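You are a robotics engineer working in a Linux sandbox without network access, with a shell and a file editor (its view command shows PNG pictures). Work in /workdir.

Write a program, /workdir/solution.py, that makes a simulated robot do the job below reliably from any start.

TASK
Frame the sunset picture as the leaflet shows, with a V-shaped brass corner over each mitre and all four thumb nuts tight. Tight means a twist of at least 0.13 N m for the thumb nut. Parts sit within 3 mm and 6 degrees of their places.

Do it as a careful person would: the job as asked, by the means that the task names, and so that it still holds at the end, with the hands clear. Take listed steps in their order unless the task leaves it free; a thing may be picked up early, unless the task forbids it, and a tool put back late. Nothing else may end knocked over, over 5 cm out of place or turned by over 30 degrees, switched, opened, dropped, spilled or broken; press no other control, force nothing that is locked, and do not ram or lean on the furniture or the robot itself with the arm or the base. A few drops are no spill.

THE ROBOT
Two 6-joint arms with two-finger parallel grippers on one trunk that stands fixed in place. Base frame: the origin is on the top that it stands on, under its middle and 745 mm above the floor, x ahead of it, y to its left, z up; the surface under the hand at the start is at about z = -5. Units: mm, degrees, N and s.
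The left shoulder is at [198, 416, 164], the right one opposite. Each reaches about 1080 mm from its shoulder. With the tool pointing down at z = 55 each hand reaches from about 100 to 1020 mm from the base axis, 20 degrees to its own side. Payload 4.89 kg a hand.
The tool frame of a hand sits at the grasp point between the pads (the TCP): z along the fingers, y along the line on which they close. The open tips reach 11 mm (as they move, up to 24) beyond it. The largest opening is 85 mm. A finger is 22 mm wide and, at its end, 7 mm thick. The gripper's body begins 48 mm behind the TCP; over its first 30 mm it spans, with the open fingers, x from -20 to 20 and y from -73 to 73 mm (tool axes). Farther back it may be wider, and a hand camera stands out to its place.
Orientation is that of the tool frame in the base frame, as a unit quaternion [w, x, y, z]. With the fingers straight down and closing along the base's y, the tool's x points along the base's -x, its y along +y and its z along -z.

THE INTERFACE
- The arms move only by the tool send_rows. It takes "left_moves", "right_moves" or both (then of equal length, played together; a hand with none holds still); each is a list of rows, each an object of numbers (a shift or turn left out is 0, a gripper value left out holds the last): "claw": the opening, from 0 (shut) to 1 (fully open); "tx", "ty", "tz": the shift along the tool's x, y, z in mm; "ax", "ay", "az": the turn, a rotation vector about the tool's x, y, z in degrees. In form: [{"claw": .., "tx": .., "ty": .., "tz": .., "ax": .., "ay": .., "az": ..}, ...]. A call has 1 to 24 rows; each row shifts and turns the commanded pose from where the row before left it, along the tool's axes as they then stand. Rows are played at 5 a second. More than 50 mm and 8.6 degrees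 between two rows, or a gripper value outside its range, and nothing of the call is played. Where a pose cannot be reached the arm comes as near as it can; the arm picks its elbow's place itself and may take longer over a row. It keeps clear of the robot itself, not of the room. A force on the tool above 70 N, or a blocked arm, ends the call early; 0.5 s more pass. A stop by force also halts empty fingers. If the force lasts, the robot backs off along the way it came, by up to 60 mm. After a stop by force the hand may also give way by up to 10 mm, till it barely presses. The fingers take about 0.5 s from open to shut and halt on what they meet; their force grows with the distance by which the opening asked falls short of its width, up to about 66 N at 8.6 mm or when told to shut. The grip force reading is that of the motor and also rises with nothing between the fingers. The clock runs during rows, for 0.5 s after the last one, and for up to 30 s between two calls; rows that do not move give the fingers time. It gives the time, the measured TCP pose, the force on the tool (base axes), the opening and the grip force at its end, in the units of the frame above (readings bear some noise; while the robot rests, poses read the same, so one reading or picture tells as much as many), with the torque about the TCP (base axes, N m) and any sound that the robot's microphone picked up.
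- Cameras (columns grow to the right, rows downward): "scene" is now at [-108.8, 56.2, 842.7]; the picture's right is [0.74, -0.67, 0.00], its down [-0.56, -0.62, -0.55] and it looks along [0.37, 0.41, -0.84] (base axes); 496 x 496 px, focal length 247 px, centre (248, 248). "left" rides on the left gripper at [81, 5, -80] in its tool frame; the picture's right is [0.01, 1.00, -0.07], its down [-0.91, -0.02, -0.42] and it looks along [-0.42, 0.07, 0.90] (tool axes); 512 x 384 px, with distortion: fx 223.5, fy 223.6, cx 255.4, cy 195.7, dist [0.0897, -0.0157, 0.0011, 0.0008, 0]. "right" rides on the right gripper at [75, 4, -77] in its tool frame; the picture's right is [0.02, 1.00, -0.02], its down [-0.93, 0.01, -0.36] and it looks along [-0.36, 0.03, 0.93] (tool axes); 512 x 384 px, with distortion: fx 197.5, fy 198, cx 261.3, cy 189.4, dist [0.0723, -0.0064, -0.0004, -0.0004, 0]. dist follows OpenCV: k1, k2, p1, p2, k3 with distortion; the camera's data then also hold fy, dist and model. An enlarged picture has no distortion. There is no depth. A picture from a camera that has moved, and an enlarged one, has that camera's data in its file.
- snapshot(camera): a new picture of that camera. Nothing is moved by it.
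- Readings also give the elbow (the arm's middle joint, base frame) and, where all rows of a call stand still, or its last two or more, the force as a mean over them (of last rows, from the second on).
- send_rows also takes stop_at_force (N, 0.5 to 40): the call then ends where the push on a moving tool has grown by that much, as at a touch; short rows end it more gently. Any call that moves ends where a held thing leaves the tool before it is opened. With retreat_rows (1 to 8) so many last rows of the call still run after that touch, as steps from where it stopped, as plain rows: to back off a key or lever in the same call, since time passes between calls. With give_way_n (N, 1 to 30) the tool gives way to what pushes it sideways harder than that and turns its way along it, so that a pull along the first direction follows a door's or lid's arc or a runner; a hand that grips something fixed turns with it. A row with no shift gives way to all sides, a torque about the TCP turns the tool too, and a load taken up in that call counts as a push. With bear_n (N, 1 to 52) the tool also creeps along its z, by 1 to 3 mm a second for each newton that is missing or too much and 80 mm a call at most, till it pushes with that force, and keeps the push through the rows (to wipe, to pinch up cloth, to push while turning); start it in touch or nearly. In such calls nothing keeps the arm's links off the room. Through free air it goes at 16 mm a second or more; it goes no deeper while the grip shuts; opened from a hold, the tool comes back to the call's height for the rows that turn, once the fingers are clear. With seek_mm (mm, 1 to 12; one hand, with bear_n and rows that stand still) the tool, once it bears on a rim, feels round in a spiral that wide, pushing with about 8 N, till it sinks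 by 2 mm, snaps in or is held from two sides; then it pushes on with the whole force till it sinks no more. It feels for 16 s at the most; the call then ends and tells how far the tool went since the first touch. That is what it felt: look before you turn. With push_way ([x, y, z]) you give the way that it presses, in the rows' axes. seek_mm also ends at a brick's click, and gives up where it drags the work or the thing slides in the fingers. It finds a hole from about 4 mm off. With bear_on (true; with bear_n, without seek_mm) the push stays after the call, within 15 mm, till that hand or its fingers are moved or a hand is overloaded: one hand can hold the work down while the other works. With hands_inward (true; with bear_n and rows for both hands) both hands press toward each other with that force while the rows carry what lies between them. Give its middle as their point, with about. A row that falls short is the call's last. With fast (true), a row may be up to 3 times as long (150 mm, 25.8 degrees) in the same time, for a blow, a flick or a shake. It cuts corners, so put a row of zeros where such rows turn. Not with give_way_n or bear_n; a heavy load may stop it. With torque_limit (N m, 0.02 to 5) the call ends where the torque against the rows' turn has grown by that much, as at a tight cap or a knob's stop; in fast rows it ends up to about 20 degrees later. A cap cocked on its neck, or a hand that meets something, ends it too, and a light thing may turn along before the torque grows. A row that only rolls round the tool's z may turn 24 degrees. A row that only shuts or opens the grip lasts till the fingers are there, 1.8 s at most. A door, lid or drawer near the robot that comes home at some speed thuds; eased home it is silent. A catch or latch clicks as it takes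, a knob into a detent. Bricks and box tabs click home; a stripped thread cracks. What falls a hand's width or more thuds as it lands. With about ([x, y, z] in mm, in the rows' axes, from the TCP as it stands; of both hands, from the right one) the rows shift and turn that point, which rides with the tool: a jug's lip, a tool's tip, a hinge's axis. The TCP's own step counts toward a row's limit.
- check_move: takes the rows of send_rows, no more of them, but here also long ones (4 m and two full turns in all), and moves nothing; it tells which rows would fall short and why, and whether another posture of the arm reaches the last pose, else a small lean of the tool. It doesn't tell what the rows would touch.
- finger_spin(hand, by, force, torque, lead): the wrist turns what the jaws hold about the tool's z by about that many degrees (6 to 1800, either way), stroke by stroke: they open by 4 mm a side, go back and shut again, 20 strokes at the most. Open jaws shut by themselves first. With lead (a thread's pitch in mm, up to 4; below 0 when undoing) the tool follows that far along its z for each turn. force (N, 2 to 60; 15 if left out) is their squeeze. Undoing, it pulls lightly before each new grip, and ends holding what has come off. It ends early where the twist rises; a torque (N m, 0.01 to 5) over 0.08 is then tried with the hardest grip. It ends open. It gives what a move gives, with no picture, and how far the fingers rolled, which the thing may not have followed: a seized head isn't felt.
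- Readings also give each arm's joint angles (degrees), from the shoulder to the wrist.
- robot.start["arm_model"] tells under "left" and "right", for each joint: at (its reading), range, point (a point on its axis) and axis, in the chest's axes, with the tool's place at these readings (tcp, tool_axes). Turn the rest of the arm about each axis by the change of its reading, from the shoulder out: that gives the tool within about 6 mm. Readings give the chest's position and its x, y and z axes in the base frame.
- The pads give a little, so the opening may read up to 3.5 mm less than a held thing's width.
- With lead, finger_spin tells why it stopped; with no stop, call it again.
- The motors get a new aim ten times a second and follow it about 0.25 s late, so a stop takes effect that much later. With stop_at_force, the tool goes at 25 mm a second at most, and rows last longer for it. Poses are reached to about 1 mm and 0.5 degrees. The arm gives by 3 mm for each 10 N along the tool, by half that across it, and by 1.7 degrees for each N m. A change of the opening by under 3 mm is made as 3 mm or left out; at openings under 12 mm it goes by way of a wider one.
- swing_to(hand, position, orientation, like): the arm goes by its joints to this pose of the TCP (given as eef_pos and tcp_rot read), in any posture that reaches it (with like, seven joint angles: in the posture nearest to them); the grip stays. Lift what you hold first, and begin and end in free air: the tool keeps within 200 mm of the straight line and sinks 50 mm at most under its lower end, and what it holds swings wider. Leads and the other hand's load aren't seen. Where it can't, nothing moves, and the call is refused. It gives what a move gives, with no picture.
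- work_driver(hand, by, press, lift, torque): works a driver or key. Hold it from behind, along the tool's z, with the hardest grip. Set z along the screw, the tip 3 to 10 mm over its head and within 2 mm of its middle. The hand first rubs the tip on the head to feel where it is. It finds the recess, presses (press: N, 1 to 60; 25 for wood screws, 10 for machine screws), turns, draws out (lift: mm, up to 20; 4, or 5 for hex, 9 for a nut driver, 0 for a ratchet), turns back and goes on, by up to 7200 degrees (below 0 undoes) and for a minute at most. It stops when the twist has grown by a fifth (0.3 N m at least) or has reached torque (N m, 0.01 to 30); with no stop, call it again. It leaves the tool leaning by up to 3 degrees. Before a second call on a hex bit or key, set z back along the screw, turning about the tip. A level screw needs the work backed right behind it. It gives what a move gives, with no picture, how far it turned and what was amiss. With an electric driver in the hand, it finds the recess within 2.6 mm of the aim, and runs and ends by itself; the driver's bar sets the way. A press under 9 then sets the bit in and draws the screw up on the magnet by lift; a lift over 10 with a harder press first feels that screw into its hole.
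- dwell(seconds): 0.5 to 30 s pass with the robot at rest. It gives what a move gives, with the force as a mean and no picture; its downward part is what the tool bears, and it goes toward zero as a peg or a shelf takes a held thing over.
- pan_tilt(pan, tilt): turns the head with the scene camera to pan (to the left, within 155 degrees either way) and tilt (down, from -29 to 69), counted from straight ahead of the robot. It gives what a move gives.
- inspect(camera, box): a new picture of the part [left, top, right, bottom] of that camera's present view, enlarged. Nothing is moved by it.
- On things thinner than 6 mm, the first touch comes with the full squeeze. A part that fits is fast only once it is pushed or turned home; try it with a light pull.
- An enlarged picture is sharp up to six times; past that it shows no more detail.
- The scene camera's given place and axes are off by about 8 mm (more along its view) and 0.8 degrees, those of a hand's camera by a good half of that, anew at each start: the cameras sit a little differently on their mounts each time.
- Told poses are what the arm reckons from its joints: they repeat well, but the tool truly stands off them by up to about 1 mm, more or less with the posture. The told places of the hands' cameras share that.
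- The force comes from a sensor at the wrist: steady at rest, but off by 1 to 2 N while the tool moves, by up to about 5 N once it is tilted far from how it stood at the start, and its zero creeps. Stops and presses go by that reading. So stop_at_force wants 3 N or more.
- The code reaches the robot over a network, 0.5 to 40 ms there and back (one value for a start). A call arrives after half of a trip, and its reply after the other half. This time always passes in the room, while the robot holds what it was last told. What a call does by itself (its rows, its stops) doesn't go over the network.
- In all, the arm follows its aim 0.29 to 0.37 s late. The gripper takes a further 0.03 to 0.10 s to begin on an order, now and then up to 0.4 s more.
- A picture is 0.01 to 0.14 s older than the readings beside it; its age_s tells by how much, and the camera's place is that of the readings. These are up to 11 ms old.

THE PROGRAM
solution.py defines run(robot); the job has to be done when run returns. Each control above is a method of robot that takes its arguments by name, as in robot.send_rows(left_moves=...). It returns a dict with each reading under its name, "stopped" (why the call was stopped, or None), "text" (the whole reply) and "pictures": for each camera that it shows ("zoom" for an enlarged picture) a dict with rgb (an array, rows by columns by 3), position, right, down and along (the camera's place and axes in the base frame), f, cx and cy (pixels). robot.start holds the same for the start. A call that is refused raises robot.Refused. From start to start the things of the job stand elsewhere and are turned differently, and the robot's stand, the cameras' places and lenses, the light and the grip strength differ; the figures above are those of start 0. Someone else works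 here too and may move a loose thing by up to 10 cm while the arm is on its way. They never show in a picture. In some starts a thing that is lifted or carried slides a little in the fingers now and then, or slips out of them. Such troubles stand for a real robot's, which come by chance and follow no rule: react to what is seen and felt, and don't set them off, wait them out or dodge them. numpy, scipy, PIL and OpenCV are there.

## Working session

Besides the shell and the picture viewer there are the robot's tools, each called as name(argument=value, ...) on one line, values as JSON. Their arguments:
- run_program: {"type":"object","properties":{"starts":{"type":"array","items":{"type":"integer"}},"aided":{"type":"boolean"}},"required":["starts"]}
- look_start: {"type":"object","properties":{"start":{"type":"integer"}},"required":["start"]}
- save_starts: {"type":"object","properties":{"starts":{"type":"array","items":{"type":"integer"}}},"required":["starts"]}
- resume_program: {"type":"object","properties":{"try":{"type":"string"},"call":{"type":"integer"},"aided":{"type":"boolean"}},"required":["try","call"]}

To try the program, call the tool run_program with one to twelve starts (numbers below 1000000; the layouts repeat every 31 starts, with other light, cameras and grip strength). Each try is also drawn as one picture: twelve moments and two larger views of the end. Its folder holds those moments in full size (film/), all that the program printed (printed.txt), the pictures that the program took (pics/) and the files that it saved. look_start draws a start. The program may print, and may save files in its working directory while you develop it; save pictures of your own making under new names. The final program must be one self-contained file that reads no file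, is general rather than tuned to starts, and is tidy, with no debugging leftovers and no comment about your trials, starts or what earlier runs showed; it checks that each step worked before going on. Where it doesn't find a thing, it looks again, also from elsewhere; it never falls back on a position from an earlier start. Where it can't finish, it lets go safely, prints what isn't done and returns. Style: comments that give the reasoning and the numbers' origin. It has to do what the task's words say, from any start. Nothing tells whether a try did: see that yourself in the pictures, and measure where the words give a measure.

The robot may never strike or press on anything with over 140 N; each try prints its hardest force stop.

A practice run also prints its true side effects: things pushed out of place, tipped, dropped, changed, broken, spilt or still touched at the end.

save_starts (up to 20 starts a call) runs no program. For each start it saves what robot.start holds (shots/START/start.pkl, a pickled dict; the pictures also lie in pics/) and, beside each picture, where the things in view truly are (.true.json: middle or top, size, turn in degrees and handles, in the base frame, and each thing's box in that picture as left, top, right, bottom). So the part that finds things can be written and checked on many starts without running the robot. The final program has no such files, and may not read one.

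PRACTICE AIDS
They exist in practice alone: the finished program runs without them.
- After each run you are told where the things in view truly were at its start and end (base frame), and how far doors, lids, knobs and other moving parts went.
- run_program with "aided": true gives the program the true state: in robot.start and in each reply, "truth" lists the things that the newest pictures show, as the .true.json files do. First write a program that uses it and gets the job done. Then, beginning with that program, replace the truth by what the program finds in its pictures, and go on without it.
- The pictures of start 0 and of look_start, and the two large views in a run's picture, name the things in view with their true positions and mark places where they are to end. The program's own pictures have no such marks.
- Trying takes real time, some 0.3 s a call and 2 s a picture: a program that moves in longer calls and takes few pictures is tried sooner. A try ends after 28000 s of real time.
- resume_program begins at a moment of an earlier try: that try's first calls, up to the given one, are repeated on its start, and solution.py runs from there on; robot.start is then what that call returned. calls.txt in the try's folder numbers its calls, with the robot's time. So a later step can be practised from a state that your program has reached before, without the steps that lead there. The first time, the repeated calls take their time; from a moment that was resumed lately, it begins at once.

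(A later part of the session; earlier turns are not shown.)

```bash
cd /workdir && cat src/h_sheets.py src/i_flat.py
```

```text
# ---------------------------------------------------------------------------------------------------------------------
# Taking up, pressing home and letting go

def take_up(cell, arm, part, width, opening):
    """Shuts the fingers on a part and lifts it. The pads give by up to 3.5 mm; empty fingers get where they are told."""
    def holds():
        return max(opening + 1.2, width - 3.5) < arm.opening < width + 2.5

    arm.grip(opening)
    log('grip', part.kind, arm.opening, width)
    if not holds():
        raise Trouble(f'the fingers missed the {part.kind}')
    arm.source, arm.load = arm.aim, apply(inverse(arm.aim) @ part.pose, part.hull())
    cell.parts.remove(part)
    arm.rise(40)
    if not holds():
        raise Trouble(f'the {part.kind} slipped from the fingers')


def ease_home(arm, height, force, radii, slack):
    """Wiggles in growing circles until the tool is within `slack` of this height. True if it gets there."""
    for radius in radii:
        arm.wiggle(radius, force)
        log('wiggle', radius, arm.pose[2, 3] - height, arm.force)
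        if arm.pose[2, 3] < height + slack:
            return True
    return False


def note_seated(cell, part, seat):
    part.seat, part.pose = seat, cell.panel.pose @ seat
    cell.parts.append(part)


def fingertips(cell, arm, places, yaws=(0, 90, 180, 270)):
    """The shut tool's poses with its tips at these places, in the nearest of the turns that leaves the arm room."""
    runs = [[place @ lying(0, 0, tip_reach(0), yaw) @ DOWN for place in places] for yaw in yaws]
    runs.sort(key=lambda tools: apart(tools[0], arm.aim)[1])
    return next((tools for tools in runs if cell.ease(arm, [*tools, shift(z=50) @ tools[0]]) > 3), [])


def feel_sheet(cell, arm, part, places):
    """How much too high a sheet lies, felt with shut fingers at the first two of these places that are in reach."""
    top, heights = THICKNESS[part.kind] * part.scale, []
    for tool in itertools.islice((tool for place in places for tool in fingertips(cell, arm, [part.pose @ shift(*place, top)])), 2):
        cell.travel(arm, shift(z=38) @ tool, opening=0)
        arm.lower(shift(z=-6) @ tool, force=3)
        heights.append(arm.pose[2, 3] - tool[2, 3])
        arm.rise(40)
    log('touch', part.kind, np.array(heights))
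    return np.array(heights)


def nudge(cell, arm, part, side):
    """Pushes a sheet that rides on the pins of one side (0: its +y side) in, up to where its edge belongs."""
    edge = part.pose @ turn('z', 90 * side) @ shift(0, SHEET[1 - side % 2] * part.scale + 11.3, 1.5)  # tips are 22 wide
    for start, end in filter(None, [fingertips(cell, arm, [edge @ shift(y=60), edge], (90, 270))]):
        cell.travel(arm, shift(z=50) @ start, opening=0)
        if arm.lower(start, force=3):
            arm.line(shift(z=2) @ arm.aim)
        arm.lower(shift(z=arm.aim[2, 3] - end[2, 3]) @ end, force=5)
        arm.line(shift(*3 * edge[:3, 1]) @ arm.aim)
        arm.rise(50)


def check_sheet(cell, arm, part, places):
    """Feels that a sheet lies flat between the pins. If it doesn't, it is pushed in from one side after the other."""
    for side in (0, 1, 3, 2, 0, 1, 3, 2):
        heights = feel_sheet(cell, arm, part, places)
        if all(np.abs(heights) < 2):
            return
        if all(heights < 2):
            raise cell.forget(part, 'is not on the panel')
        nudge(cell, arm, part, side)
        find_panel_again(cell, arm)
    raise Trouble(f'the {part.kind} does not lie flat')


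def let_go(cell, arm):
    """Puts what the hand still holds back where it was taken, or else straight down, and lifts the hand clear."""
    arm.play([arm.aim] * 2)
    if len(arm.load) and arm.reading('grip_force') > 5 and arm.opening > 1.2:
        try:
            cell.travel(arm, shift(z=25) @ arm.source)
        except NoWay:
            print('There is no way back, so the part is set down here.')
        arm.lower(cell.raised(arm, shift(z=-500) @ arm.aim, -3))
    arm.load = NOTHING
    if arm.lowered:
        arm.grip(min(85, arm.opening + 10))
        arm.rise(50)


# ---------------------------------------------------------------------------------------------------------------------
# Picture and pane. They stand upright and can only be held by their top edge, but the gripper is too thick to lay them
# flat. So the foot is set down against the far pins, and the sheet is let down leaning on the lower finger.

SLANT = 55.0  # degrees from the level; the wrist then stays well over the table
BITE = 18.0  # of the fingers over the top edge
OVERHANG = 58.0  # of the sheet's end toward the camera, which stands 75 to 81 out and so sees the foot's corner


def edge_grip(part, end, overhang=OVERHANG):
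    """The tool's pose on a sheet's top (+y) edge, near its +x or -x end."""
    a, b = np.array(SHEET) * part.scale
    thickness = THICKNESS[part.kind] * part.scale
    return (shift(end * (a - overhang), b - BITE + tip_reach(thickness), thickness / 2)
            @ turn('x', 90) @ turn('z', 90 - 90 * end))


def turned_over(part):
    return part.pose @ shift(z=THICKNESS[part.kind] * part.scale) @ turn('y', 180)


def tipped(part, place, angle, gap):
    """A sheet's pose when it is tipped up about its -y edge, that edge being `gap` short of its place."""
    b = SHEET[1] * part.scale
    return place @ shift(y=gap - b) @ turn('x', angle) @ shift(y=b)


def look_at_picture(cell, arm):
    """Finds the picture anew from either side, and which side is printed: the back is of one plain tone."""
    if not cell.loose('picture'):
        take_stock(cell, survey(cell))
    part = cell.loose('picture')[0]
    top, yaw, pictures = apply(part.pose, [0, SHEET[1], 0]), yaw_of(part.pose), []
    for side in (-1, 1):
        yaws = sorted(yaw + np.array([0, 180]), key=lambda each: -np.cos(np.radians(each - yaw_of(arm.aim @ DOWN))))
        pictures += cell.view(arm, top + side * 85 * part.pose[:3, 2], 210,
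                              directions_of([*yaws, yaw + 90 * side, yaw - 90 * side], (10, -10, 30, -30)))
    found = picture_candidates(cell, pictures, top)
    if not found or found[0][0] < 0.3 * trust(cell, 'picture', found[0][1]):
        raise cell.forget(part, 'is not where it seemed to be')
    log('picture', P(found[0][1]), found[0][0])
    note_picture(cell, found[0][1])
    part, printed, wood = cell.loose('picture')[0], 0, 0
    inside = ground_grid(part.pose, np.arange(-70, 71, 5.0), np.arange(-45, 46, 5.0))
    rack_top = part.pose @ shift(y=(RACK[2] - SLOT_FLOOR - SHEET[1]) * cell.scale) @ turn('x', 90)
    for picture in pictures:
        tones, aside = tones_of(cell, picture), apply(inverse(part.pose), picture.place)[2]
        values, seen = sample(picture, tones, inside)
        if seen.any():  # the warmth scatters by 0.25 or more over the sunset, by under 0.05 over the back
            printed += aside * seen.mean() * (values[seen, 1].std() - 0.13)
        beside = ground_grid(rack_top, np.arange(-35, 36, 5.0), np.sign(aside) * np.arange(29, 56, 2.0))
        values, seen = sample(picture, likeness(tones, TONES['pine'][0]), beside)
        wood += np.sign(aside) * np.mean(seen * (values - 0.4))  # the rack goes on only toward its second slot
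    log('printed', printed, 'wood', wood)
    if abs(wood) > 0.3:
        cell.parts.remove(cell.loose('pane')[int(wood < 0)])
    if printed < 0:
        part.pose = turned_over(part)
    return part


def look_at_pane(cell):
    """The pane is found by the rack, which shows through it: it stands in the slot in which the picture did not."""
    s = cell.scale
    pictures = cell.view(cell.left, np.r_[cell.slot[:2], cell.table], 360)
    found = [(mark, pose) for mark, pose in candidates(cell, pictures, 'rack', cell.slot)
             if np.linalg.norm(pose[:2, 3] - cell.slot[:2]) < 90]
    if not found or found[0][0] < 0.08:
        raise Trouble('the rack is not in sight')
    log('rack', P(found[0][1]), found[0][0])
    slots = [found[0][1] @ shift(0, (side * SLOT_GAP + THICKNESS['pane']) / 2 * s, (SLOT_FLOOR + SHEET[1]) * s) @ turn('x', 90)
             for side in (-1, 1)]
    part = Part('pane', max(slots, key=lambda pose: np.linalg.norm(pose[:3, 3] - cell.slot)), s)
    cell.parts = [other for other in cell.parts if other.kind != 'pane'] + [part]
    cell.choose_parking()
    return part


def tipping_way(part, place, bar):
    """A carried sheet's poses from upright to its slant. Upright, its foot is over the near or the far bar of the mount,
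    or over the bare panel there, so that it shows against a plain ground."""
    first = (SHEET[1] + bar * (SHEET[1] - BAR['mount'] / 2) + THICKNESS[part.kind] / 2) * part.scale
    return [shift(z=45) @ tipped(part, place, angle, gap) for angle, gap in np.linspace((90, first), (SLANT, 28), 7)]


def plan_sheet(cell, arm, part):
    """The side of the sheet that goes up, the end at which to hold it, the tool's lean toward that end (which keeps the
    shoulder off a rack close by, or brings a far one within reach), the way round in which to lay it, and over which bar."""
    plans = []
    sides = [part.pose] + [turned_over(part)] * (part.kind == 'pane')
    for pose, end, lean, seat, bar in itertools.product(sides, (1, -1), (0, 15, 25), seats_of(part.kind, part.scale)[0], (-1, 1)):
        grip, place = edge_grip(part, end) @ turn('y', -lean), cell.panel.pose @ seat
        laying = [each @ grip for each in (*tipping_way(part, place, bar)[::2], tipped(part, place, SLANT, 3))]
        laying.append(shift(*(apply(place, [0, SHEET[1] * part.scale, 0]) - apply(laying[-1], [0, 0, 24]))) @ laying[-1])
        laying = [shift(*-35 * end * place[:3, 0]) @ laying[0], *laying, laying[-1] @ shift(z=-50)]
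        eases = cell.ease(arm, [shift(z=BITE + 25) @ pose @ grip]), cell.ease(arm, laying)
        if min(eases) > 0:
            plans.append((min(*eases, 15) + 0.01 * sum(eases) - lean / 3 - bar, pose, end, turn('y', -lean), seat, bar))
    log('plans', [(round(plan[0]), plan[2], round(tilt_of(plan[3])), plan[5]) for plan in best_first(plans)[:3]])
    if not plans:
        raise Trouble(f'the {part.kind} cannot be brought to the panel')
    return best_first(plans)[cell.attempt % len(plans)][1:]


def foot_corner(picture, tool, part):
    """How far from the tool's axis the held sheet's foot ends, or None if that doesn't show.

    The camera sees the sheet edge-on, as a wedge whose tip is this corner; the background there has to be plain."""
    depth = tip_reach(3) - BITE + 2 * SHEET[1] * part.scale
    xs, ys = OVERHANG + np.arange(-26, 22, 0.25), np.arange(-3, 3.1, 0.25)
    strips = cv2.blur(picture.colours(picture.project(ground_grid(tool @ shift(z=depth), xs, ys))[0]), (1, 9))[4:-4]
    DEBUG.append(strips)
    slope = 4 * np.linalg.norm(gaussian_filter1d(strips, 2, axis=1, order=1), axis=2).max(0)  # grey levels a mm
    peaks = np.flatnonzero((slope == maximum_filter(slope, 9)) & (slope > max(8, 0.4 * slope.max())))
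    log('peaks', xs[peaks], slope[peaks], np.median(slope), slope.max())
    return xs[peaks[-1]] if len(peaks) else None


def let_down(arm, part, place):
    """Opens the fingers and lowers the leaning sheet on the lower one, which then draws out from under it."""
    length, thickness = 2 * SHEET[1] * part.scale, THICKNESS[part.kind] * part.scale
    opening = 38.0  # the upper finger then clears the sheet when it lies flat
    way, normal = (apply(turn('x', angle), [0, 1, 0]) for angle in (SLANT, SLANT + 90))
    start = arm.aim

    def tool_at(angle, gap, bite):
        edge = apply(tipped(part, np.eye(4), angle, gap), [0, length / 2, 0])
        pose = inverse(place) @ start
        pose[1:3, 3] = (edge + (tip_reach(opening) - bite) * way + opening / 2 * normal)[1:]
        return place @ pose

    arm.load = NOTHING
    arm.play([start] * 3, opening)
    first = SLANT - np.degrees((opening - thickness) / 2 / length)
    # On the way down the finger pushes the foot up to the far pins; the near edge passes the pins' tips at 10 degrees.
    steps = [*np.linspace((first, thickness, BITE - 2), (22, thickness, 12), 7)[1:], (22, 0, 12), (22, -3, 12), (21, -3, 12),
             (18, -2, 11), (15, -1, 10), (13, 0, 9), (11, 0, 8), (9, 0, 7), (7, 0, 6)]
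    arm.play([tool_at(*step) for step in steps])
    arm.lower(tool_at(2, 0, 5), force=3)
    arm.play([shift(*(out * place[:3, 1] + [0, 0, 1])) @ arm.aim for out in range(0, 11, 2)])
    arm.line(arm.aim @ shift(z=-50))


def lay_sheet(cell, kind):
    arm, s = cell.left, cell.scale  # the rack stands at the kit's left end
    cell.change_to(arm)
    if not cell.seated(kind):
        part = look_at_picture(cell, arm) if kind == 'picture' else look_at_pane(cell)
        part.pose, end, lean, seat, bar = plan_sheet(cell, arm, part)
        grip = edge_grip(part, end) @ lean
        cell.travel(arm, shift(z=BITE + 25) @ part.pose @ grip, opening=30)
        if arm.lower(part.pose @ grip, force=5, step=5):
            raise Trouble(f'the fingers met something over the {kind}')
        take_up(cell, arm, part, THICKNESS[kind] * s, 0)

        for _ in range(2):
            cell.travel(arm, tipping_way(part, cell.panel.pose @ seat, bar)[0] @ shift(x=-35 * end) @ grip)
            picture = cell.look(arm)
            if measure_panel(cell, [picture], cell.panel.pose, (5, 3, 1.5)):
                break
            find_panel_again(cell, arm)
        else:
            raise Trouble('the back panel cannot be measured')
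        corner = apply(arm.pose @ inverse(grip), [end * SHEET[0] * s, -SHEET[1] * s, 0])
        overhang = foot_corner(cell.enlarge(arm, picture, corner, 25), arm.pose @ inverse(lean), part)
        grip, place = edge_grip(part, end, overhang or OVERHANG) @ lean, cell.panel.pose @ seat

        standing = tipped(part, place, SLANT, THICKNESS[kind] * s * np.sin(np.radians(SLANT)) + 1)
        goal = standing @ grip
        arm.play([pose @ grip for pose in tipping_way(part, place, bar)[1:]])
        arm.settle(standing @ shift(y=45) @ grip)
        arm.lower(standing @ shift(y=-4) @ grip, force=3)
        short = -(inverse(goal) @ arm.pose)[2, 3]
        log('foot short', short)
        if short > 8:
            raise Trouble(f'the foot of the {kind} met something')
        let_down(arm, part, place)
        note_seated(cell, part, seat)
        cell.choose_parking()
    check_sheet(cell, arm, cell.seated(kind)[0], [(0, 30), (0, -30), (50, 0), (-50, 0)])


# ---------------------------------------------------------------------------------------------------------------------
# The parts that lie flat: they are taken from above and lowered straight onto their seats

HOVER = 55.0  # a carried part's underside over the panel, clear of the studs
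ENGAGED = 6.2  # a nut's height over its seat when its thread meets the stud's; on top of the stud it is 9.5


def grip_width(part):
    return {**BAR, 'corner': 2 * LEG_HALF, 'nut': 2 * NUT_RADIUS}.get(part.kind, RAIL_OUT + RAIL_IN) * part.scale


def grips_of(part, lean):
    """The tool's poses on a part, each with a cost. Near a base or the leaflet the tool has to lean; it does so about
    the line on which the fingers close, and by 30 degrees at most toward the camera, which would get too low."""
    s, kind, width = part.scale, part.kind, grip_width(part)
    if kind in BAR:  # across a side, best the middle of a long one; the tips reach a little under it
        low, (a, b) = {'spacer': -1.0, 'mount': -2.0}[kind], np.array(SHEET) * s - width / 2
        places = [(turn('z', yaw) @ shift(x, b), abs(x) / 20) for yaw in (0, 180) for x in (0, -30, 30)]
        places += [(turn('z', yaw) @ shift(y=a), 3) for yaw in (90, 270)]
    elif kind in RAIL_HALF:  # by its lip, so that the inner finger stays over the pane
        low = (RAIL_HEIGHT - RAIL_LIP) * s + 1.5
        places = [(shift(x, (RAIL_OUT - RAIL_IN) / 2 * s), abs(x) / 5) for x in (0, -20, 20)]
    elif kind == 'corner':  # across a leg
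        low, out = -0.3, LEG_HALF * s + 17 + abs(lean) / 10
        places = [(lying(-out, 0, 0, 180), 0), (lying(0, -out, 0, 270), 0)]
    else:
        low, places = 3.5, [(turn('z', yaw), 0) for yaw in range(0, 180, 45)]
    grips = []
    for (place, cost), yaw, angle in itertools.product(places, (0, 180), {lean, -lean} - {-45}):
        sin, cos = np.sin(np.radians(angle)), np.cos(np.radians(angle))  # the 22 mm wide tips then hold with a corner
        tips = shift(-11 * cos * angle / 45, 0, low + 11 * abs(sin)) @ turn('y', angle)
        hidden = 3 * (kind == 'corner' and yaw == 180)  # the knee then lies behind the fingers, for the camera
        grips.append((place @ turn('z', yaw) @ tips @ shift(z=tip_reach(width)) @ DOWN, cost + hidden + lean / 3))
    return grips


def hand_room(cell, part, tool):
    """How near the opened fingers (22 mm wide, 7 mm thick at the end, then spreading) and the camera get to other parts."""
    opening = grip_width(part) + 10
    profile = [(0, 0), (7, 0), (9, 10), (12, 22), (16, 36), (28, 48), (38, 62)]
    fingers = [(x, side * (opening / 2 + out), tip_reach(opening) - up)
               for x in (-11, -4, 4, 11) for side in (-1, 1) for out, up in profile]
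    points = apply(tool, np.r_[fingers, box_corners((60, -34, -124), (108, 39, -76))])
    return min(other.distance(points).min() for other in [cell.panel, *cell.parts] if other is not part)


def is_covered(cell, arm, part, tool):
    """Whether the frame stands between the hand's camera and a part."""
    ray = np.linspace(part.centre, (tool @ arm.mount)[:3, 3], 30)
    return any(other.distance(ray).min() < 5 for other in cell.seated(*RAIL_HALF))


def plan_flat(cell, part):
    """The arm, grip and seat for a part, chosen so that the others of its kind can also get to a seat.

    Room beyond 12 mm earns nothing, so a plain grip by the arm that is at work wins wherever it will do."""
    seats = cell.free_seats(part.kind)
    parts = [part, *(other for other in cell.loose(part.kind) if other is not part)][:len(seats)]
    best = {}
    for lean in (0, 15, 30, 45):
        for arm in cell.arms:
            putting = {}  # a round nut gives the same few tool poses again and again

            def put_ease(seat):
                tool = cell.panel.pose @ seat @ grip
                key = (tool.round(1) + 0).tobytes()
                if key not in putting:
                    putting[key] = cell.ease(arm, [tool, shift(z=45) @ tool], apply(inverse(grip), part.hull()))
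                return putting[key]

            for grip, cost in grips_of(part, lean):
                cost += 2 * (arm is not cell.working)
                for i, each in enumerate(parts):
                    tool = each.pose @ grip
                    take = min(cell.ease(arm, [tool, shift(z=70) @ tool]), 4 * hand_room(cell, each, tool))
                    blind = 3 * is_covered(cell, arm, each, shift(z=16) @ tool)
                    for j, turns in enumerate(seats if take > 0 else []):
                        seat = max(turns, key=put_ease)
                        mark = min(take, put_ease(seat), 12) + 0.01 * (take + put_ease(seat)) - cost - blind
                        if put_ease(seat) > 0 and mark > best.get((i, j), [-99])[0]:
                            best[i, j] = mark, arm, grip, seat
        orders = [order for order in itertools.permutations(range(len(seats)), len(parts)) if (0, order[0]) in best]
        marks = {order: [best.get(pair, [-50])[0] for pair in enumerate(order)] for order in orders}
        order = max(orders, key=lambda order: sum(marks[order]), default=None)
        if order and min(marks[order]) > 12 - (lean + 15) / 3:  # more lean could not do better
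            break
    if not order:
        raise cell.forget(part, 'cannot be brought to a seat')
    log('plan', part.kind, best[0, order[0]][1].name, 'lean', round(tilt_of(best[0, order[0]][2])), np.array(marks[order]))
    return best[0, order[0]][1:]


def measure_part(cell, arm, part, pictures, spread, reaches):
    """Refines a lying part's pose from pictures, the last one just taken. Returns the share of its edges that fit."""
    if part.kind in ('corner', 'nut'):
        pictures = [cell.enlarge(arm, pictures[-1], part.bodies(), 10)]
    if part.kind == 'nut':  # the gleams and shades on its dome are stronger than its edge, so only the material counts
        pictures[0].rgb = np.dstack([100 * brassiness(tones_of(cell, pictures[0]))] * 3)
    tip = spread if part.kind in BAR and len(pictures) > 1 else 1e-3  # these lie on bars, and may have tipped off one
    height = spread / 4 if part.kind == 'corner' else tip  # their rest is 11 to 13 mm high
    pose, share = fit_pose(pictures, part.outline, part.pose,
                           (spread, spread, height, tip, tip, 1e-3 if part.kind == 'nut' else spread), reaches)
    log('measure', part.kind, six_of(inverse(part.pose) @ pose), share)
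    part.pose = pose
    return share


def look_closely(cell, arm, part):
    """Finds a part anew from straight above; someone may have moved it since it was last seen."""
    for _ in range(3):
        pictures = []
        for aside in (-45, 45) if part.kind in BAR else (0,):
            pictures += cell.view(arm, part.centre + aside * part.pose[:3, 0], 240)
        found = detect(cell, pictures, part.kind, part.centre)[:len(cell.free_seats(part.kind))]
        if not found:
            break
        seen = min(found, key=lambda other: np.linalg.norm(other.centre - part.centre))
        moved = np.linalg.norm(seen.centre - part.centre) > 20
        if moved:
            cell.mistaken.append((part.kind, part.pose[:2, 3]))
        stale = [part] + [other for other in cell.loose(part.kind) if np.linalg.norm(other.centre - seen.centre) < 15]
        cell.parts, part = [seen] + [other for other in cell.parts if other not in stale], seen
        if not moved:
            if measure_part(cell, arm, part, pictures, 4, (8, 5, 3, 1.5) if part.kind in BAR else (4, 2.5, 1.5)) > 0.5:
                return part
            break
    raise cell.forget(part, 'is not where it seemed to be')


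def take_flat(cell, arm, part, grip):
    """Takes a part, keeping an eye on it till the fingers are just above it. Returns the grip as it came out."""
    width = grip_width(part)
    above, opening = {'corner': (25, 85), 'nut': (35, 50)}.get(part.kind, (50, width + 30))

    def watch(part, least):
        if not is_covered(cell, arm, part, arm.pose) and measure_part(cell, arm, part, [cell.look(arm)], 2, (3, 1.5, 1)) < least:
            raise Trouble(f'the {part.kind} has moved')

    cell.travel(arm, shift(z=above) @ part.pose @ grip, opening)
    watch(part, 0.5)
    tool = part.pose @ grip
    arm.line(shift(z=16) @ tool, opening=width + 10)
    watch(copy.copy(part), 0.35)  # the fingers now hide too much of it for a measurement
    if arm.lower(tool, step=4):
        if arm.pose[2, 3] > tool[2, 3] + 2.5:
            raise Trouble(f'the fingers met something beside the {part.kind}')
        arm.line(shift(z=0.3) @ arm.aim)
    grip = grip @ shift(*(inverse(tool) @ arm.pose)[:3, 3] * [1, 0, 1])  # the fingers centre the part
    take_up(cell, arm, part, width, width - 4 if part.kind in BAR else 0)  # card gets a light grip, of about 25 N
    return grip


def from_tool(arm, picture):
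    """The picture with its camera placed in the tool's frame, in which a held part stands still."""
    picture, back = copy.copy(picture), inverse(arm.pose)
    picture.pose, picture.hidden = back @ picture.pose, [apply(back, body) for body in picture.hidden]
    return picture


def centre_on_stud(cell, arm, picture, seat):
    """Rails and corners have play, so the aim is taken at the stud itself: a flat top 3 mm wide, with a 1 mm chamfer."""
    tip = pose = cell.panel.pose @ shift(*seat[:2, 3], STUD[2] * cell.scale)
    close = cell.enlarge(arm, picture, tip[:3, 3], 8)
    rings = (circle(0, 0, 0, 1.5, count=24) + circle(0, 0, -1, 2.5, count=40)).scaled(cell.scale)
    for steps in (np.arange(-3.5, 3.6, 0.25), np.arange(-0.3, 0.31, 0.1)):
        support, pose = best_supported([close], rings, [pose @ shift(x, y) for x in steps for y in steps])
    log('stud', (pose - tip)[:2, 3], support)
    DEBUG.append(('stud', close.call, tip, pose))
    if support > 0.3:
        cell.set_panel(shift(*(pose - tip)[:2, 3]) @ cell.panel.pose)


def aim_flat(cell, arm, part, grip, seat):
    """Carries a part over its seat, measuring the panel and the part in the fingers on the way. Returns the grip."""
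    hover, small, held = shift(z=HOVER * cell.scale - seat[2, 3]) @ seat @ grip, part.kind in ('corner', 'nut'), []
    camera = (hover @ arm.mount)[:3, 3]
    sight = (camera - hover[:3, 2] * (camera[2] - STUD[2] * cell.scale) / hover[2, 2])[:2]

    def look_at(place):
        stops = [cell.panel.pose @ shift(*share * (place - sight)) @ hover for share in (1, 0.7, 0.4, 0)]
        cell.travel(arm, next((stop for stop in stops if cell.ease(arm, [stop], arm.load) > 8), stops[-1]))
        part.pose = arm.pose @ inverse(grip)
        picture = cell.look(arm)
        held.append(from_tool(arm, cell.enlarge(arm, picture, part.bodies(), 8) if small else picture))
        picture.hidden += part.bodies()
        return picture

    # The hand first stops where its camera looks at the middle of the panel, and so sees edges all round.
    for _ in range(2):
        pictures = [look_at(np.clip(sight, (-65, -40), (65, 40))), look_at(seat[:2, 3] if small else sight)]
        if measure_panel(cell, pictures, cell.panel.pose, (4, 2.5, 1.5)):
            break
        find_panel_again(cell, arm)
    else:
        raise Trouble('the back panel cannot be measured')
    if small:
        centre_on_stud(cell, arm, pictures[1], seat)
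    cell.travel(arm, cell.panel.pose @ hover)
    # The pads fix the part across them, but it may have slid or turned along them; thin card may also droop.
    fingers = shift(z=tip_reach(arm.opening) - 3)
    turns = (1e-3,) * 3 if part.kind == 'nut' else (1.0 if part.kind in BAR else 0.1, 0.15, 0.15)
    outline = part.outline if part.kind == 'nut' else part.outline.solid()
    pose, share = fit_pose(held[-2:], outline, inverse(grip), (0.5, 0.3, 0.2, *turns), (2.5, 1.5, 1), frame=fingers)
    log('in hand', six_of(inverse(fingers) @ pose @ grip @ fingers), share)
    if share < 0.5:
        raise Trouble(f'the {part.kind} has shifted in the fingers')
    return inverse(pose)


def set_in(cell, arm, part, grip, seat):
    """Lowers a part onto its pins or its stud, and lets go once it is all the way down."""
    s, place = cell.scale, cell.panel.pose @ seat
    goal = shift(z=ENGAGED * s * (part.kind == 'nut')) @ place @ grip
    if part.kind in RAIL_HALF:
        # A rail goes down 7 mm outside its place and then in between its neighbours, before the pins reach its holes.
        out = 7 * place[:3, 1]
        arm.line(shift(*out + [0, 0, (STUD[2] + 3) * s]) @ goal)
        if not arm.lower(shift(*out + [0, 0, 16.5 * s]) @ goal):
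            arm.play([shift(*share * out + [0, 0, 16.5 * s]) @ goal for share in (0.7, 0.4, 0.2, 0, 0)])
    else:
        arm.settle(shift(z=(STUD[2] + 3) * s - seat[2, 3]) @ place @ grip)
    arm.lower(shift(z=-2) @ goal, step=2.5)
    log('short', arm.pose[2, 3] - goal[2, 3], arm.force)
    # Heights are known to about 1 mm, and whatever hangs on a pin or a stud is 3 mm too high at the least. With spacer and
    # mount, the finger tips touch down up to 2 mm before the part does.
    force, home = 4 if part.kind in (*BAR, 'nut') else 9, goal[2, 3] + 2 * (part.kind in BAR)
    if arm.pose[2, 3] > home + 0.8 and not ease_home(arm, home, force, (0.4, 1.2, 2.2, 3.2), 1.8):
        raise Trouble(f'the {part.kind} does not go down')
    arm.load = NOTHING
    arm.grip(grip_width(part) + 24)  # a part may cling to a pad: at this width the pins strip it off
    note_seated(cell, part, seat)
    arm.rise(35)


def check_seat(cell, arm, part):
    """Sees from above that a rail or a corner has stayed on its seat. A glare may hide it, so it gets a second look."""
    for point in (cell.panel.pose[:3, 3], part.centre):
        pictures = cell.view(arm, point, 230)
        if not measure_panel(cell, pictures, cell.panel.pose, (6, 3, 1.5)):
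            pictures = find_panel_again(cell, arm)
        pose, share = fit_pose(pictures, part.outline.solid(), part.pose, (1, 1, 1e-3, 1e-3, 1e-3, 1), (3, 2), tolerance=1.2)
        log('seat', part.kind, six_of(inverse(part.pose) @ pose)[[0, 1, 5]], share)
        if share > 0.45:
            return
    raise cell.forget(part, 'has not stayed on its seat')


def put_flat(cell, kind):
    if not cell.loose(kind):
        take_stock(cell, survey(cell))
    if not cell.loose(kind):
        raise Trouble(f'no {kind} is in sight')
    part = cell.loose(kind)[0]
    cell.change_to(plan_flat(cell, part)[0])
    part = look_closely(cell, cell.working, part)
    arm, grip, seat = plan_flat(cell, part)
    cell.change_to(arm)
    grip = take_flat(cell, arm, part, grip)
    grip = aim_flat(cell, arm, part, grip, seat)
    set_in(cell, arm, part, grip, seat)
    if kind in (*RAIL_HALF, 'corner'):
        check_seat(cell, arm, part)


def put_card(cell, kind):
    """Spacer or mount. The side that was held went down by feel; the far one could still hang on a pin."""
    if not cell.seated(kind):
        put_flat(cell, kind)
    arm, part = cell.working, cell.seated(kind)[0]
    a, b = (np.array(SHEET) - BAR[kind] / 2) * cell.scale
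    hand = apply(inverse(part.pose), arm.pose[:3, 3])[:2]
    check_sheet(cell, arm, part, sorted([(0, b), (0, -b), (a, 0), (-a, 0)], key=lambda place: hand @ place))
```

```bash
cd /workdir && cat src/g_survey.py src/j_nuts.py; cat dev/sim.py dev/simall.sh
```

```text
# ---------------------------------------------------------------------------------------------------------------------
# Looking round, and measuring the panel and the hand cameras against each other

def find_leaflet(cell):
    """Finds the leaflet roughly, from high up and close to the left arm's base, where nothing can be in the way."""
    arm = cell.left
    for each in (cell.left, cell.right):
        cell.draw_in(each)
    pictures = [Picture(cell.call('snapshot', camera='scene')['pictures']['scene'], hidden=cell.arm_bodies())]
    for azimuth in np.array([20, -35]) - 10 * cell.attempt:
        cell.travel(arm, lying(*arm.chain.base[:2], PARKED[1], azimuth) @ shift(x=PARKED[0]) @ turn('y', -15) @ DOWN)
        pictures.append(cell.look(arm))
        pictures[-1].hidden = cell.arm_bodies(arm)
    places = leaflet_places(cell, pictures)
    log('leaflet', places[0][0], P(places[0][1]))
    if not places or places[0][0] < 0.3:  # look-alikes reach 0.27
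        raise Trouble('the leaflet is not in sight')
    cell.leaflet = places[0][1]
    cell.choose_parking()


def survey(cell):
    """Pictures of the whole mat from a row of places 420 mm up. Each survey takes another row, to see behind things."""
    arm, yaw = cell.left, yaw_of(cell.leaflet)
    cell.change_to(arm)
    x, aside = ((-230, 0), (-370, 90), (-200, -70))[cell.surveys % 3]
    cell.surveys += 1
    pictures = []
    for y in range(-380, 600, 235):
        point = apply(cell.leaflet, [x, y + aside, 0])
        heading = cell.heading(arm, point)  # the picture's long side goes across the mat; far places are seen at a slant
        pictures += cell.view(arm, point, 420, directions_of((yaw + 90, yaw - 90), (10, -8))
                              + directions_of((heading, heading + 180, yaw + 90, yaw - 90), (0, -12, 25, -25, -35)))
    return pictures + [cell.overview(point)]


def get_ready(cell):
    """Finds leaflet and panel, calibrates the left camera, and notes where the parts are."""
    if cell.leaflet is None:
        find_leaflet(cell)
    pictures = survey(cell)
    for _, pose in leaflet_places(cell, pictures)[:1]:
        pose, half, share = fit_leaflet(pictures, pose)
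        log('leaflet', P(pose), half, share)
        if share > 0.6:
            cell.leaflet, cell.leaflet_half = pose, half + 5
    panels = []
    for cell.scale in (0.94, 1.0, 1.06):  # kits differ in size by some percent
        panels += [(mark, Part('panel', pose, cell.scale)) for mark, pose in candidates(cell, pictures, 'panel')[:1]]
    if not panels or best_first(panels)[0][0] < 0.15:
        raise Trouble('the back panel is not in sight')
    cell.panel = best_first(panels)[0][1]
    cell.scale = cell.panel.scale
    calibrate(cell, cell.left)
    for picture in pictures:
        picture.pose = picture.told @ motion(cell.left.camera_error)
    take_stock(cell, pictures)


def call_in_right(cell):
    """The right camera is measured now, while the panel is still bare. If that hand can't get there, it isn't used."""
    if np.linalg.norm((cell.panel.pose[:3, 3] - cell.right.chain.base)[:2]) < 880 and cell.attempt < 3:
        if cell.attempt:
            cell.change_to(cell.left)
            find_panel_again(cell, cell.left)
        cell.change_to(cell.right)
        calibrate(cell, cell.right)


def take_stock(cell, pictures):
    """Replaces what was known of the loose parts by what these pictures show."""
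    cell.parts = cell.seated(*ORDER) + cell.loose('pane')
    if not cell.seated('picture'):
        found = picture_candidates(cell, pictures)
        if not found:
            raise Trouble('the picture is not in sight')
        log('   seen picture', P(found[0][1]), found[0][0])
        note_picture(cell, found[0][1])
    cell.carry = CARRY
    for kind in LOOKS:
        if kind in ORDER and cell.free_seats(kind):
            cell.parts += detect(cell, pictures, kind)[:len(cell.free_seats(kind))]


def note_picture(cell, pose):
    """The pane hardly shows. Until the rack has been seen whole, the arms reckon with one on either side."""
    cell.parts = [part for part in cell.parts if part.kind not in ('picture', 'pane')]
    cell.parts += [Part(kind, pose @ shift(z=side * SLOT_GAP * cell.scale), cell.scale)
                   for kind, side in (('picture', 0), ('pane', -1), ('pane', 1))]
    cell.slot = pose[:3, 3]
    cell.choose_parking()


def frame_outline(cell):
    """The edges that show where the panel is, in its frame: its own, and those of the parts that cover them."""
    outline = cell.panel.outline
    for rail in cell.seated(*RAIL_HALF):
        outline = outline[apply(inverse(rail.seat), outline.points)[:, 1] < -RAIL_IN * cell.scale - 8]
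    for rail in cell.seated(*RAIL_HALF):  # without their mitres; the sheets keep them at the outer end of their play
        edges = rail.outline
        outline += edges[(np.abs(edges.outward[:, 1]) > 0.99) | (edges.wall[:, 2] == 0)].moved(rail.seat @ shift(y=0.4))
    for corner in cell.seated('corner'):  # seen at a slant, it hides the rails' edges beside it too
        outline = outline[corner.distance(apply(cell.panel.pose, outline.points), axes=2) > 11]
        outline += corner.outline.moved(corner.seat)
    return outline


def calibrate(cell, arm):
    """Finds how the hand's camera truly sits, together with the panel's pose and, the first time, its height and scale.

    Turned views fix the camera's place across the tool, leaning ones its place along it, near and far ones the scale."""
    centre, carry, pictures = cell.panel.pose[:3, 3], cell.carry, []
    for yaw, lean, height in ((0, 8, 400), (-90, 10, 190), (0, 12, 190), (0, -15, 220), (0, 35, 220), (90, 35, 220),
                              (90, -15, 220), (90, 10, 190), (170, 10, 200)):
        yaws = cell.heading(arm, centre) + yaw + np.array([0, -20, 20, 180])
        pictures += cell.view(arm, centre, height, directions_of(yaws, (lean, lean / 2)))
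        if pictures:
            cell.carry = CARRY  # from the first view on, the hand stays over the panel
    cell.carry = carry
    if len(pictures) < 4:
        raise Trouble(f'the {arm.name} arm reaches too few views of the panel')
    first = not cell.other(arm).calibrated
    nominal, guess = cell.panel.nominal, cell.panel.pose

    def outline_at(numbers):
        return nominal.scaled(numbers[10], numbers[11]).moved(guess @ lying(*numbers[6:10]))

    spread = [5, 5, 5, 0.5, 0.5, 0.5, 8, 8, 6 if first else 0.3, 3, 0.03 if first else 1e-4, 0.05]
    numbers, share = fit_edges(pictures, outline_at, [0] * 10 + [cell.scale, 0], spread, (16, 10, 6, 4, 2, 1.2, 1),
                               camera_at=lambda picture, numbers: picture.told @ motion(numbers[:6]))
    log('calibration', arm.name, len(pictures), numbers, share)
    if share < 0.7:
        raise Trouble(f'the {arm.name} camera could not be measured against the panel')
    arm.camera_error, arm.calibrated = numbers[:6], True
    if first:
        cell.scale = cell.panel.scale = numbers[10]
        cell.set_panel(guess @ lying(*numbers[6:10]))
        cell.table = cell.leaflet[2, 3] = cell.panel.pose[2, 3] - PANEL[2] * cell.scale


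def measure_panel(cell, pictures, guess, reaches):
    """Fits the frame's edges; True if they lie where the pictures have edges."""
    nuts = [body for nut in cell.seated('nut') for body in Part('nut', guess @ nut.seat, cell.scale).bodies()]
    pose, share = fit_pose(pictures, frame_outline(cell), guess, (4, 4, 1e-3, 1e-3, 1e-3, 2), reaches, hidden=nuts,
                           tolerance=0.7 * reaches[-1])
    log('panel', six_of(inverse(cell.panel.pose) @ pose)[[0, 1, 5]], share)
    if share > 0.62:  # a panel that has slid along two of its sides still fits by half
        cell.set_panel(pose)
    return share > 0.62


def find_panel_again(cell, arm):
    old, outline = cell.panel.pose, frame_outline(cell)[::3]
    pictures, found = cell.view(arm, old[:3, 3], 330), []
    for pose in [old] + [pose for _, pose in candidates(cell, pictures, 'panel', old[:3, 3])[:4]]:
        pose = pose @ turn('z', 180 * (apart(old, pose)[1] > 90))
        found.append(climb(pictures, outline, pose, np.diag([2, 2, 0, 0, 0, 0.7])[[5, 0, 1, 5, 0, 1]], 12))
    if not measure_panel(cell, pictures, best_first(found)[0][1], (6, 3, 2)):
        raise Trouble('the back panel is not where it was')
    return pictures

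# ---------------------------------------------------------------------------------------------------------------------
# Tightening the nuts

# Single readings of the twist scatter by 0.03 N m, so means count: the more readings, the nearer their mean may be to the
# 0.13 asked. From about 0.2 on, weak fingers slip or the whole frame turns.
TIGHT = ((2, 0.32), (4, 0.24), (8, 0.19), (12, 0.17))


def over_stud(cell, place):
    """The tool on a stud's axis. With the tips 3.5 mm over the brass, the pads cover the nut on its whole way down."""
    return shift(*place[:3, 3]) @ shift(z=3.5 + tip_reach(2 * NUT_RADIUS * cell.scale)) @ DOWN


def stroke_range(cell, arm, tool, room=3):
    """The widest range of the last joint in which the hand can turn about the tool's axis, or None if that is small."""
    joints = arm.chain.solve(lying(*tool[:3, 3], cell.heading(arm, tool[:3, 3])) @ DOWN)
    if joints is None or 3 * arm.chain.slack(joints) < room:
        return None
    runs = [[]]
    for angle in range(-165, 166, 15):
        joints[5] = arm.chain.roll_sign * angle
        if cell.clearance(arm, joints, parked=True) > room + 5:
            runs[-1].append(angle)
        else:
            runs.append([])
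    run = max(runs, key=len)
    return (run[0], run[-1]) if len(run) > 7 else None


def twist(arm, width, room, force):
    """Turns on with about this grip force, 2 degrees at a time. True once the nut is tight, False if it runs freely."""
    zeros, twists = [], []
    for _ in range(4):
        arm.play([arm.aim])
        zeros.append(arm.torque[2])
    for squeeze in (2.5, 5.5, 9):  # no harder than need be: hard pads chatter on the knurl, which shakes the frame along
        arm.grip(width - squeeze)
        if arm.reading('grip_force') > force:
            break
    for _ in range(int(room / 2)):
        arm.play([arm.aim @ turn('z', 2)] * 2)
        twists.append(arm.torque[2] - np.mean(zeros))
        if any(len(twists) >= count and np.mean(twists[-count:]) > enough for count, enough in TIGHT):
            log('twists', squeeze, arm.reading('grip_force'), np.array(twists))
            return True
        if len(twists) >= 16 and np.mean(twists[-8:]) < 0.04:
            break
    log('twists', squeeze, arm.reading('grip_force'), np.array(twists))
    return False


def tighten(cell, nut):
    """Runs a nut down in strokes with a light grip, and then tightens it. It has about 8 turns to go."""
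    width, tool = grip_width(nut), over_stud(cell, nut.pose)
    ranges = [(arm, stroke_range(cell, arm, tool)) for arm in cell.arms]
    arm, span = next((pair for pair in ranges if pair[1]), (None, None))
    if arm is None:
        raise Trouble('neither hand can turn this nut')
    cell.change_to(arm)
    joints = arm.chain.solve(lying(*tool[:3, 3], cell.heading(arm, tool[:3, 3])) @ DOWN)
    joints[5] = arm.chain.roll_sign * np.clip(arm.chain.roll_sign * arm.joints[5], *span)
    tool = arm.chain.forward(joints)
    cell.travel(arm, shift(z=30) @ tool, opening=width + 10)
    if arm.lower(tool, step=4) and arm.pose[2, 3] > tool[2, 3] + 2:
        raise Trouble('the fingers met something beside the nut')
    turned, force = 0, 33
    while turned < 12 * 360 and not nut.tight:
        arm.roll(span[0], advance=round(arm.aim[2, 3] - tool[2, 3], 1))
        arm.grip(width - 2.5)
        if abs(arm.opening - width) > 1.7:
            raise cell.forget(nut, 'has left its stud')
        stiff = arm.roll(span[1], advance=1.2, torque_limit=0.08)  # the advance presses the nut into its thread
        turned += arm.chain.roll_sign * arm.joints[5] - span[0]
        log('stroke', round(turned), stiff, arm.opening, arm.force, arm.torque[2])
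        arm.grip(width + 8)
        if stiff:
            arm.roll(span[0], advance=round(arm.aim[2, 3] - tool[2, 3], 1))
            nut.tight, force = twist(arm, width, min(span[1] - span[0], 80), force), force + 8
            turned += arm.chain.roll_sign * arm.joints[5] - span[0]
            arm.grip(width + 8)
    arm.rise(45)
    if not nut.tight:
        raise Trouble('the nut does not get tight')


def slide_frame(cell):
    """Slides the frame by one of its rails, if a stud stands so close to a base that no hand can turn a nut on it."""
    studs = [turns[0] for turns in cell.free_seats('nut')] + [nut.seat for nut in cell.seated('nut') if not nut.tight]

    @functools.lru_cache(maxsize=None)
    def workable(x, y, z, room):
        return any(stroke_range(cell, arm, over_stud(cell, shift(x, y, z)), room) for arm in cell.arms)

    def all_workable(pose, room, grid):
        return all(workable(*np.round((pose @ stud)[:2, 3] / grid) * grid, round((pose @ stud)[2, 3]), room) for stud in studs)

    pictures = find_panel_again(cell, cell.working)  # it may have turned along with the last nut
    if all_workable(cell.panel.pose, 6, 1):
        return
    start = cell.panel.pose
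    mat = Map(pictures, [likeness(tones_of(cell, picture), MAT) for picture in pictures], *search_area(cell, 0, start[:3, 3]), 4)
    things = mat.points[(mat.values < 0.5) & (cell.panel.distance(mat.points, axes=2) > 15)]
    moves = []
    for x, y, yaw in itertools.product(range(-140, 141, 10), range(-140, 141, 10), range(-24, 25, 8)):
        moves.append((np.hypot(x, y) + abs(yaw), start @ lying(x, y, 0, yaw)))
    plans = []
    for cost, goal in sorted(moves, key=lambda move: move[0]):
        if plans and cost > -best_first(plans)[0][0]:
            break
        if all_workable(goal, 14, 5):
            swept = np.min([Part('panel', between(start, goal, share), cell.scale).distance(things, axes=2)
                            for share in (0.25, 0.5, 0.75, 1)], axis=0)
            for arm, rail in itertools.product(cell.arms, cell.seated(*RAIL_HALF)):
                for grip, extra in grips_of(rail, 0)[:2]:
                    if cell.ease(arm, [pose @ rail.seat @ grip for pose in (shift(z=40) @ start, start, goal)]) > 8:
                        extra += 20 * (arm is not cell.working) + 2 * (rail.kind == 'short rail')
                        plans.append((-cost - extra - 2 * np.sum(swept < 10), arm, rail, grip, goal))
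    if not plans:
        raise Trouble('there is no place for the frame at which all its nuts can be turned')
    _, arm, rail, grip, goal = best_first(plans)[0]
    log('slide', best_first(plans)[0][0], arm.name, rail.kind, six_of(inverse(start) @ goal))
    cell.change_to(arm)
    hold, width = rail.seat @ grip, grip_width(rail)
    cell.travel(arm, shift(z=25) @ start @ hold, opening=width + 10)
    if arm.lower(start @ hold) and arm.pose[2, 3] > (start @ hold)[2, 3] + 2.5:
        raise Trouble('the fingers met something beside the rail')
    arm.grip(0)
    hold, count = inverse(start) @ arm.aim, int(max(apart(start, goal)[0] / 4, apart(start, goal)[1] / 2)) + 1
    arm.play([between(start, goal, (i + 1) / count) @ hold for i in range(count)], stop_at_force=25)
    log('slid', arm.force, arm.torque)
    cell.set_panel(lying(*(arm.pose @ inverse(hold))[:2, 3], start[2, 3], yaw_of(arm.pose @ inverse(hold))))
    arm.grip(width + 8)
    arm.rise(40)
    find_panel_again(cell, arm)
    if not all_workable(cell.panel.pose, 6, 1):
        raise Trouble('the frame did not slide far enough')


def screw_on(cell):
    slide_frame(cell)
    if all(nut.tight for nut in cell.seated('nut')):
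        put_flat(cell, 'nut')
    tighten(cell, cell.seated('nut')[-1])

# kinematic dry run of the whole job with perfect perception: python3 dev/sim.py layouts...
exec(open('/workdir/dev/lay.py').read()); exec(open('/workdir/src/z_main.py').read())
ATTEMPTS = 2
class Fake:
    class Refused(Exception): pass
    def __init__(self, n):
        self.world = W = mk(n); self.start = dict(W.robot.start); self.n = n; self.width = 0; self.rows = 0; self.worst = {}; self.step = ''; self.strokes = 0
        self.size = ([t['size'] for t in W.things if 'leaflet' in t['name']] or [[430, 196, 270]])[0]; W.leaflet_half = self.size[0] / 2
        self.q, self.aim = {}, {}
        for a in (W.left, W.right): self.aim[a.name] = a.pose; self.q[a.name] = a.chain.follow(a.pose, a.joints)
        self.open = dict(left=85, right=85)
    def note(self, key, v):
        if v < self.worst.get(key, (999,))[0]: self.worst[key] = (round(v), self.step)
    def send_rows(self, left_moves=None, right_moves=None, **kw):
        h = 'left' if left_moves else 'right'; W = self.world; a = getattr(W, h); b = W.other(a); c = a.chain; stopped = None
        theirs = b.chain.spheres(self.q[b.name])
        for row in left_moves or right_moves:
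            self.rows += 1; self.aim[h] = self.aim[h] @ motion([row.get(k, 0) for k in ('tx', 'ty', 'tz', 'ax', 'ay', 'az')])
            if 'claw' in row: self.open[h] = max(85 * row['claw'], self.width)
            q = c.follow(self.aim[h], self.q[h])
            if q is None or (q < c.range[:, 0]).any() or (q > c.range[:, 1]).any() or q[2] > 158.8 or q[1] < -58: self.aim[h] = c.forward(self.q[h]); stopped = f'limit {q}'; break
            self.q[h] = q; S = c.spheres(q)
            self.note('leaflet', np.min(W.leaflet_distance(S) - c.radii))
            for p in W.loose('picture', 'pane'): self.note('sheet', np.min((p.distance(S) - c.radii)[c.swings & (c.link < 5)]))
            self.note('arm', np.min(np.linalg.norm(S[:, None] - theirs, axis=2) - c.radii[:, None] - b.chain.radii))
        if 'torque_limit' in kw: stopped = 'asked'
        T = self.aim[h]; x, y, z, w = Rotation.from_matrix(T[:3, :3]).as_quat(); j = np.zeros(7); j[c.used] = self.q[h]
        return {'stopped': stopped, 'text': '', 'time': self.rows / 5, h + '_eef_pos': T[:3, 3], h + '_tcp_rot': [w, x, y, z], h + '_joint angles': j, h + '_opening': self.open[h], h + '_grip_force': 50}
    def snapshot(self, camera): return {'pictures': {camera: None}}
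class Picture:
    def __init__(self, *a, **k): self.hidden = []; self.told = self.pose = np.eye(4); self.place = np.array([0, 5000 * (-1) ** FLIP, 0]); self.call = 0
Cell.overview = Cell.look = lambda self, arm: Picture(); Cell.enlarge = lambda *a: Picture(); Cell.arm_bodies = lambda *a: []
_view = Cell.view
def view(self, arm, point, *a):
    r = _view(self, arm, point, *a)
    if not r: R.blind.append(R.step + arm.name[0])
    return r
Cell.view = view
def leaflet_places(cell, pictures): return [(1, R.world.leaflet.copy())]
def fit_leaflet(pictures, pose): return pose, R.world.leaflet_half, 1
def candidates(cell, pictures, kind, near=None, *a):
    if not pictures: return []
    if kind == 'panel': return [(1, (cell.panel or R.world.panel).pose)]
    if kind == 'rack': return [(1, R.rack)]
    return [(1, p.pose) for p in R.world.loose(kind)]
def picture_candidates(cell, pictures, near=None): return [(1, p.pose) for p in R.world.loose('picture')] if pictures else []
def fit_edges(pictures, at, start, *a, **k): n = np.array(start, float); n[10] = R.world.scale; return n, 1
def fit_pose(pictures, outline, pose, *a, **k): return pose, float(len(pictures) > 0)
def climb(p, o, pose, *a): return 1, pose
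def feel_sheet(*a, f=feel_sheet): return 0 * f(*a)
def tones_of(*a): return np.zeros((2, 2, 3))
def sample(p, im, points): return np.ones((*points.shape[:2], 3) if points.shape[1] > 20 else points.shape[:2]), np.ones(points.shape[:2], bool)
def likeness(t, r): return t
_lap = look_at_picture
def look_at_picture(cell, arm):
    p = _lap(cell, arm); cell.parts = [q for q in cell.parts if q.kind != 'pane'] + [Part('pane', R.world.loose('pane')[0].pose, cell.scale)]; return p
def foot_corner(*a): return None
def centre_on_stud(*a): pass
def twist(*a): return True
class Map:
    def __init__(self, pictures, images, frame, half, step):
        self.points = ground_grid(frame, *(np.arange(-h, h, step) for h in half)); d = [p.distance(self.points, axes=2) for p in R.world.parts]
        d += [box_distance(self.points[..., :2] - a.chain.base[:2], -100, 100) for a in (R.world.left, R.world.right)]
        d += [box_distance(apply(inverse(lying(*t['centre'], t['yaw'])), self.points)[..., :2], -np.array(t['size'][:2]) / 2, np.array(t['size'][:2]) / 2) for t in R.world.things if any(w in t['name'] for w in ('rest', 'rack', 'leaflet'))]
        self.values = np.min(d, 0) > 0
_take_up, _tighten, _note = take_up, tighten, note_seated
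def take_up(cell, arm, part, width, opening):
    R.width = width; R.world.parts.remove(min(R.world.loose(part.kind), key=lambda p: np.linalg.norm(p.centre - part.centre))); _take_up(cell, arm, part, width, opening); R.width = 0
def tighten(cell, nut): R.width = grip_width(nut); _tighten(cell, nut); R.width = 0
def print(text):
    if 'Trouble' in text: R.troubles.append(R.step + text[text.index(':'):])
def dry(n, flip=0, last=99):
    global R, FLIP, cell
    FLIP = flip % 2; R = Fake(n); R.troubles, R.blind = [], []; t = time.time(); LOG.clear()
    a, b = R.world.loose('picture', 'pane'); R.rack = lying(*(a.centre + b.centre)[:2] / 2, R.world.table, yaw_of(a.pose))
    if flip // 2: a.kind, b.kind = b.kind, a.kind
    have = {k: len(R.world.loose(k)) for k in ORDER}; cell = Cell(R); missing = ''
    for i, step in enumerate(STEPS[:last]):
        R.step = str(i); k = step[2] if len(step) > 2 else 'nut' if 'nut' in step[0] else None
        if k and not R.world.loose(k): missing += k[0]; continue
        if not carry_out(cell, *step): R.troubles.append('FAILED'); break
    R.step = 'end'; carry_out(cell, 'x', lambda cell: cell.park(cell.working))
    plans = [l.split() for l in LOG if ' plan ' in l][1::2]
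    builtins.print(n, f'{time.time() - t:.0f}s', R.rows // 5, *[f'{k}={v[0]}@{v[1]}' for k, v in R.worst.items()], ''.join(w[w.index('lean') - 1][0] + w[w.index('lean') + 1].strip('0')[:1] for w in plans),
                   [l.split('plans ')[1][2:].split(',')[0] for l in LOG if 'plans ' in l], 'slide' * any('slid' in l for l in LOG), missing and 'missing ' + missing, R.blind or '', list(dict.fromkeys(R.troubles)) or '', flush=True)
if sys.argv[0].endswith('sim.py'):
    for n in sys.argv[1:]:
        try: dry(int(n) % 31, int(n) // 31)
        except Exception: builtins.print(n, traceback.format_exc()[-160:].replace("\n", " "))
#!/bin/bash
cd /workdir; export OMP_NUM_THREADS=1 OPENBLAS_NUM_THREADS=1
(python3 dev/sim.py $(seq 0 2 ${1:-30}) > /tmp/sa.txt & python3 dev/sim.py $(seq 1 2 ${1:-30}) > /tmp/sb.txt; wait); sort -n /tmp/sa.txt /tmp/sb.txt | sed 's/leaflet=/L/; s/sheet=/S/; s/arm=/A/' | cut -c1-260
```

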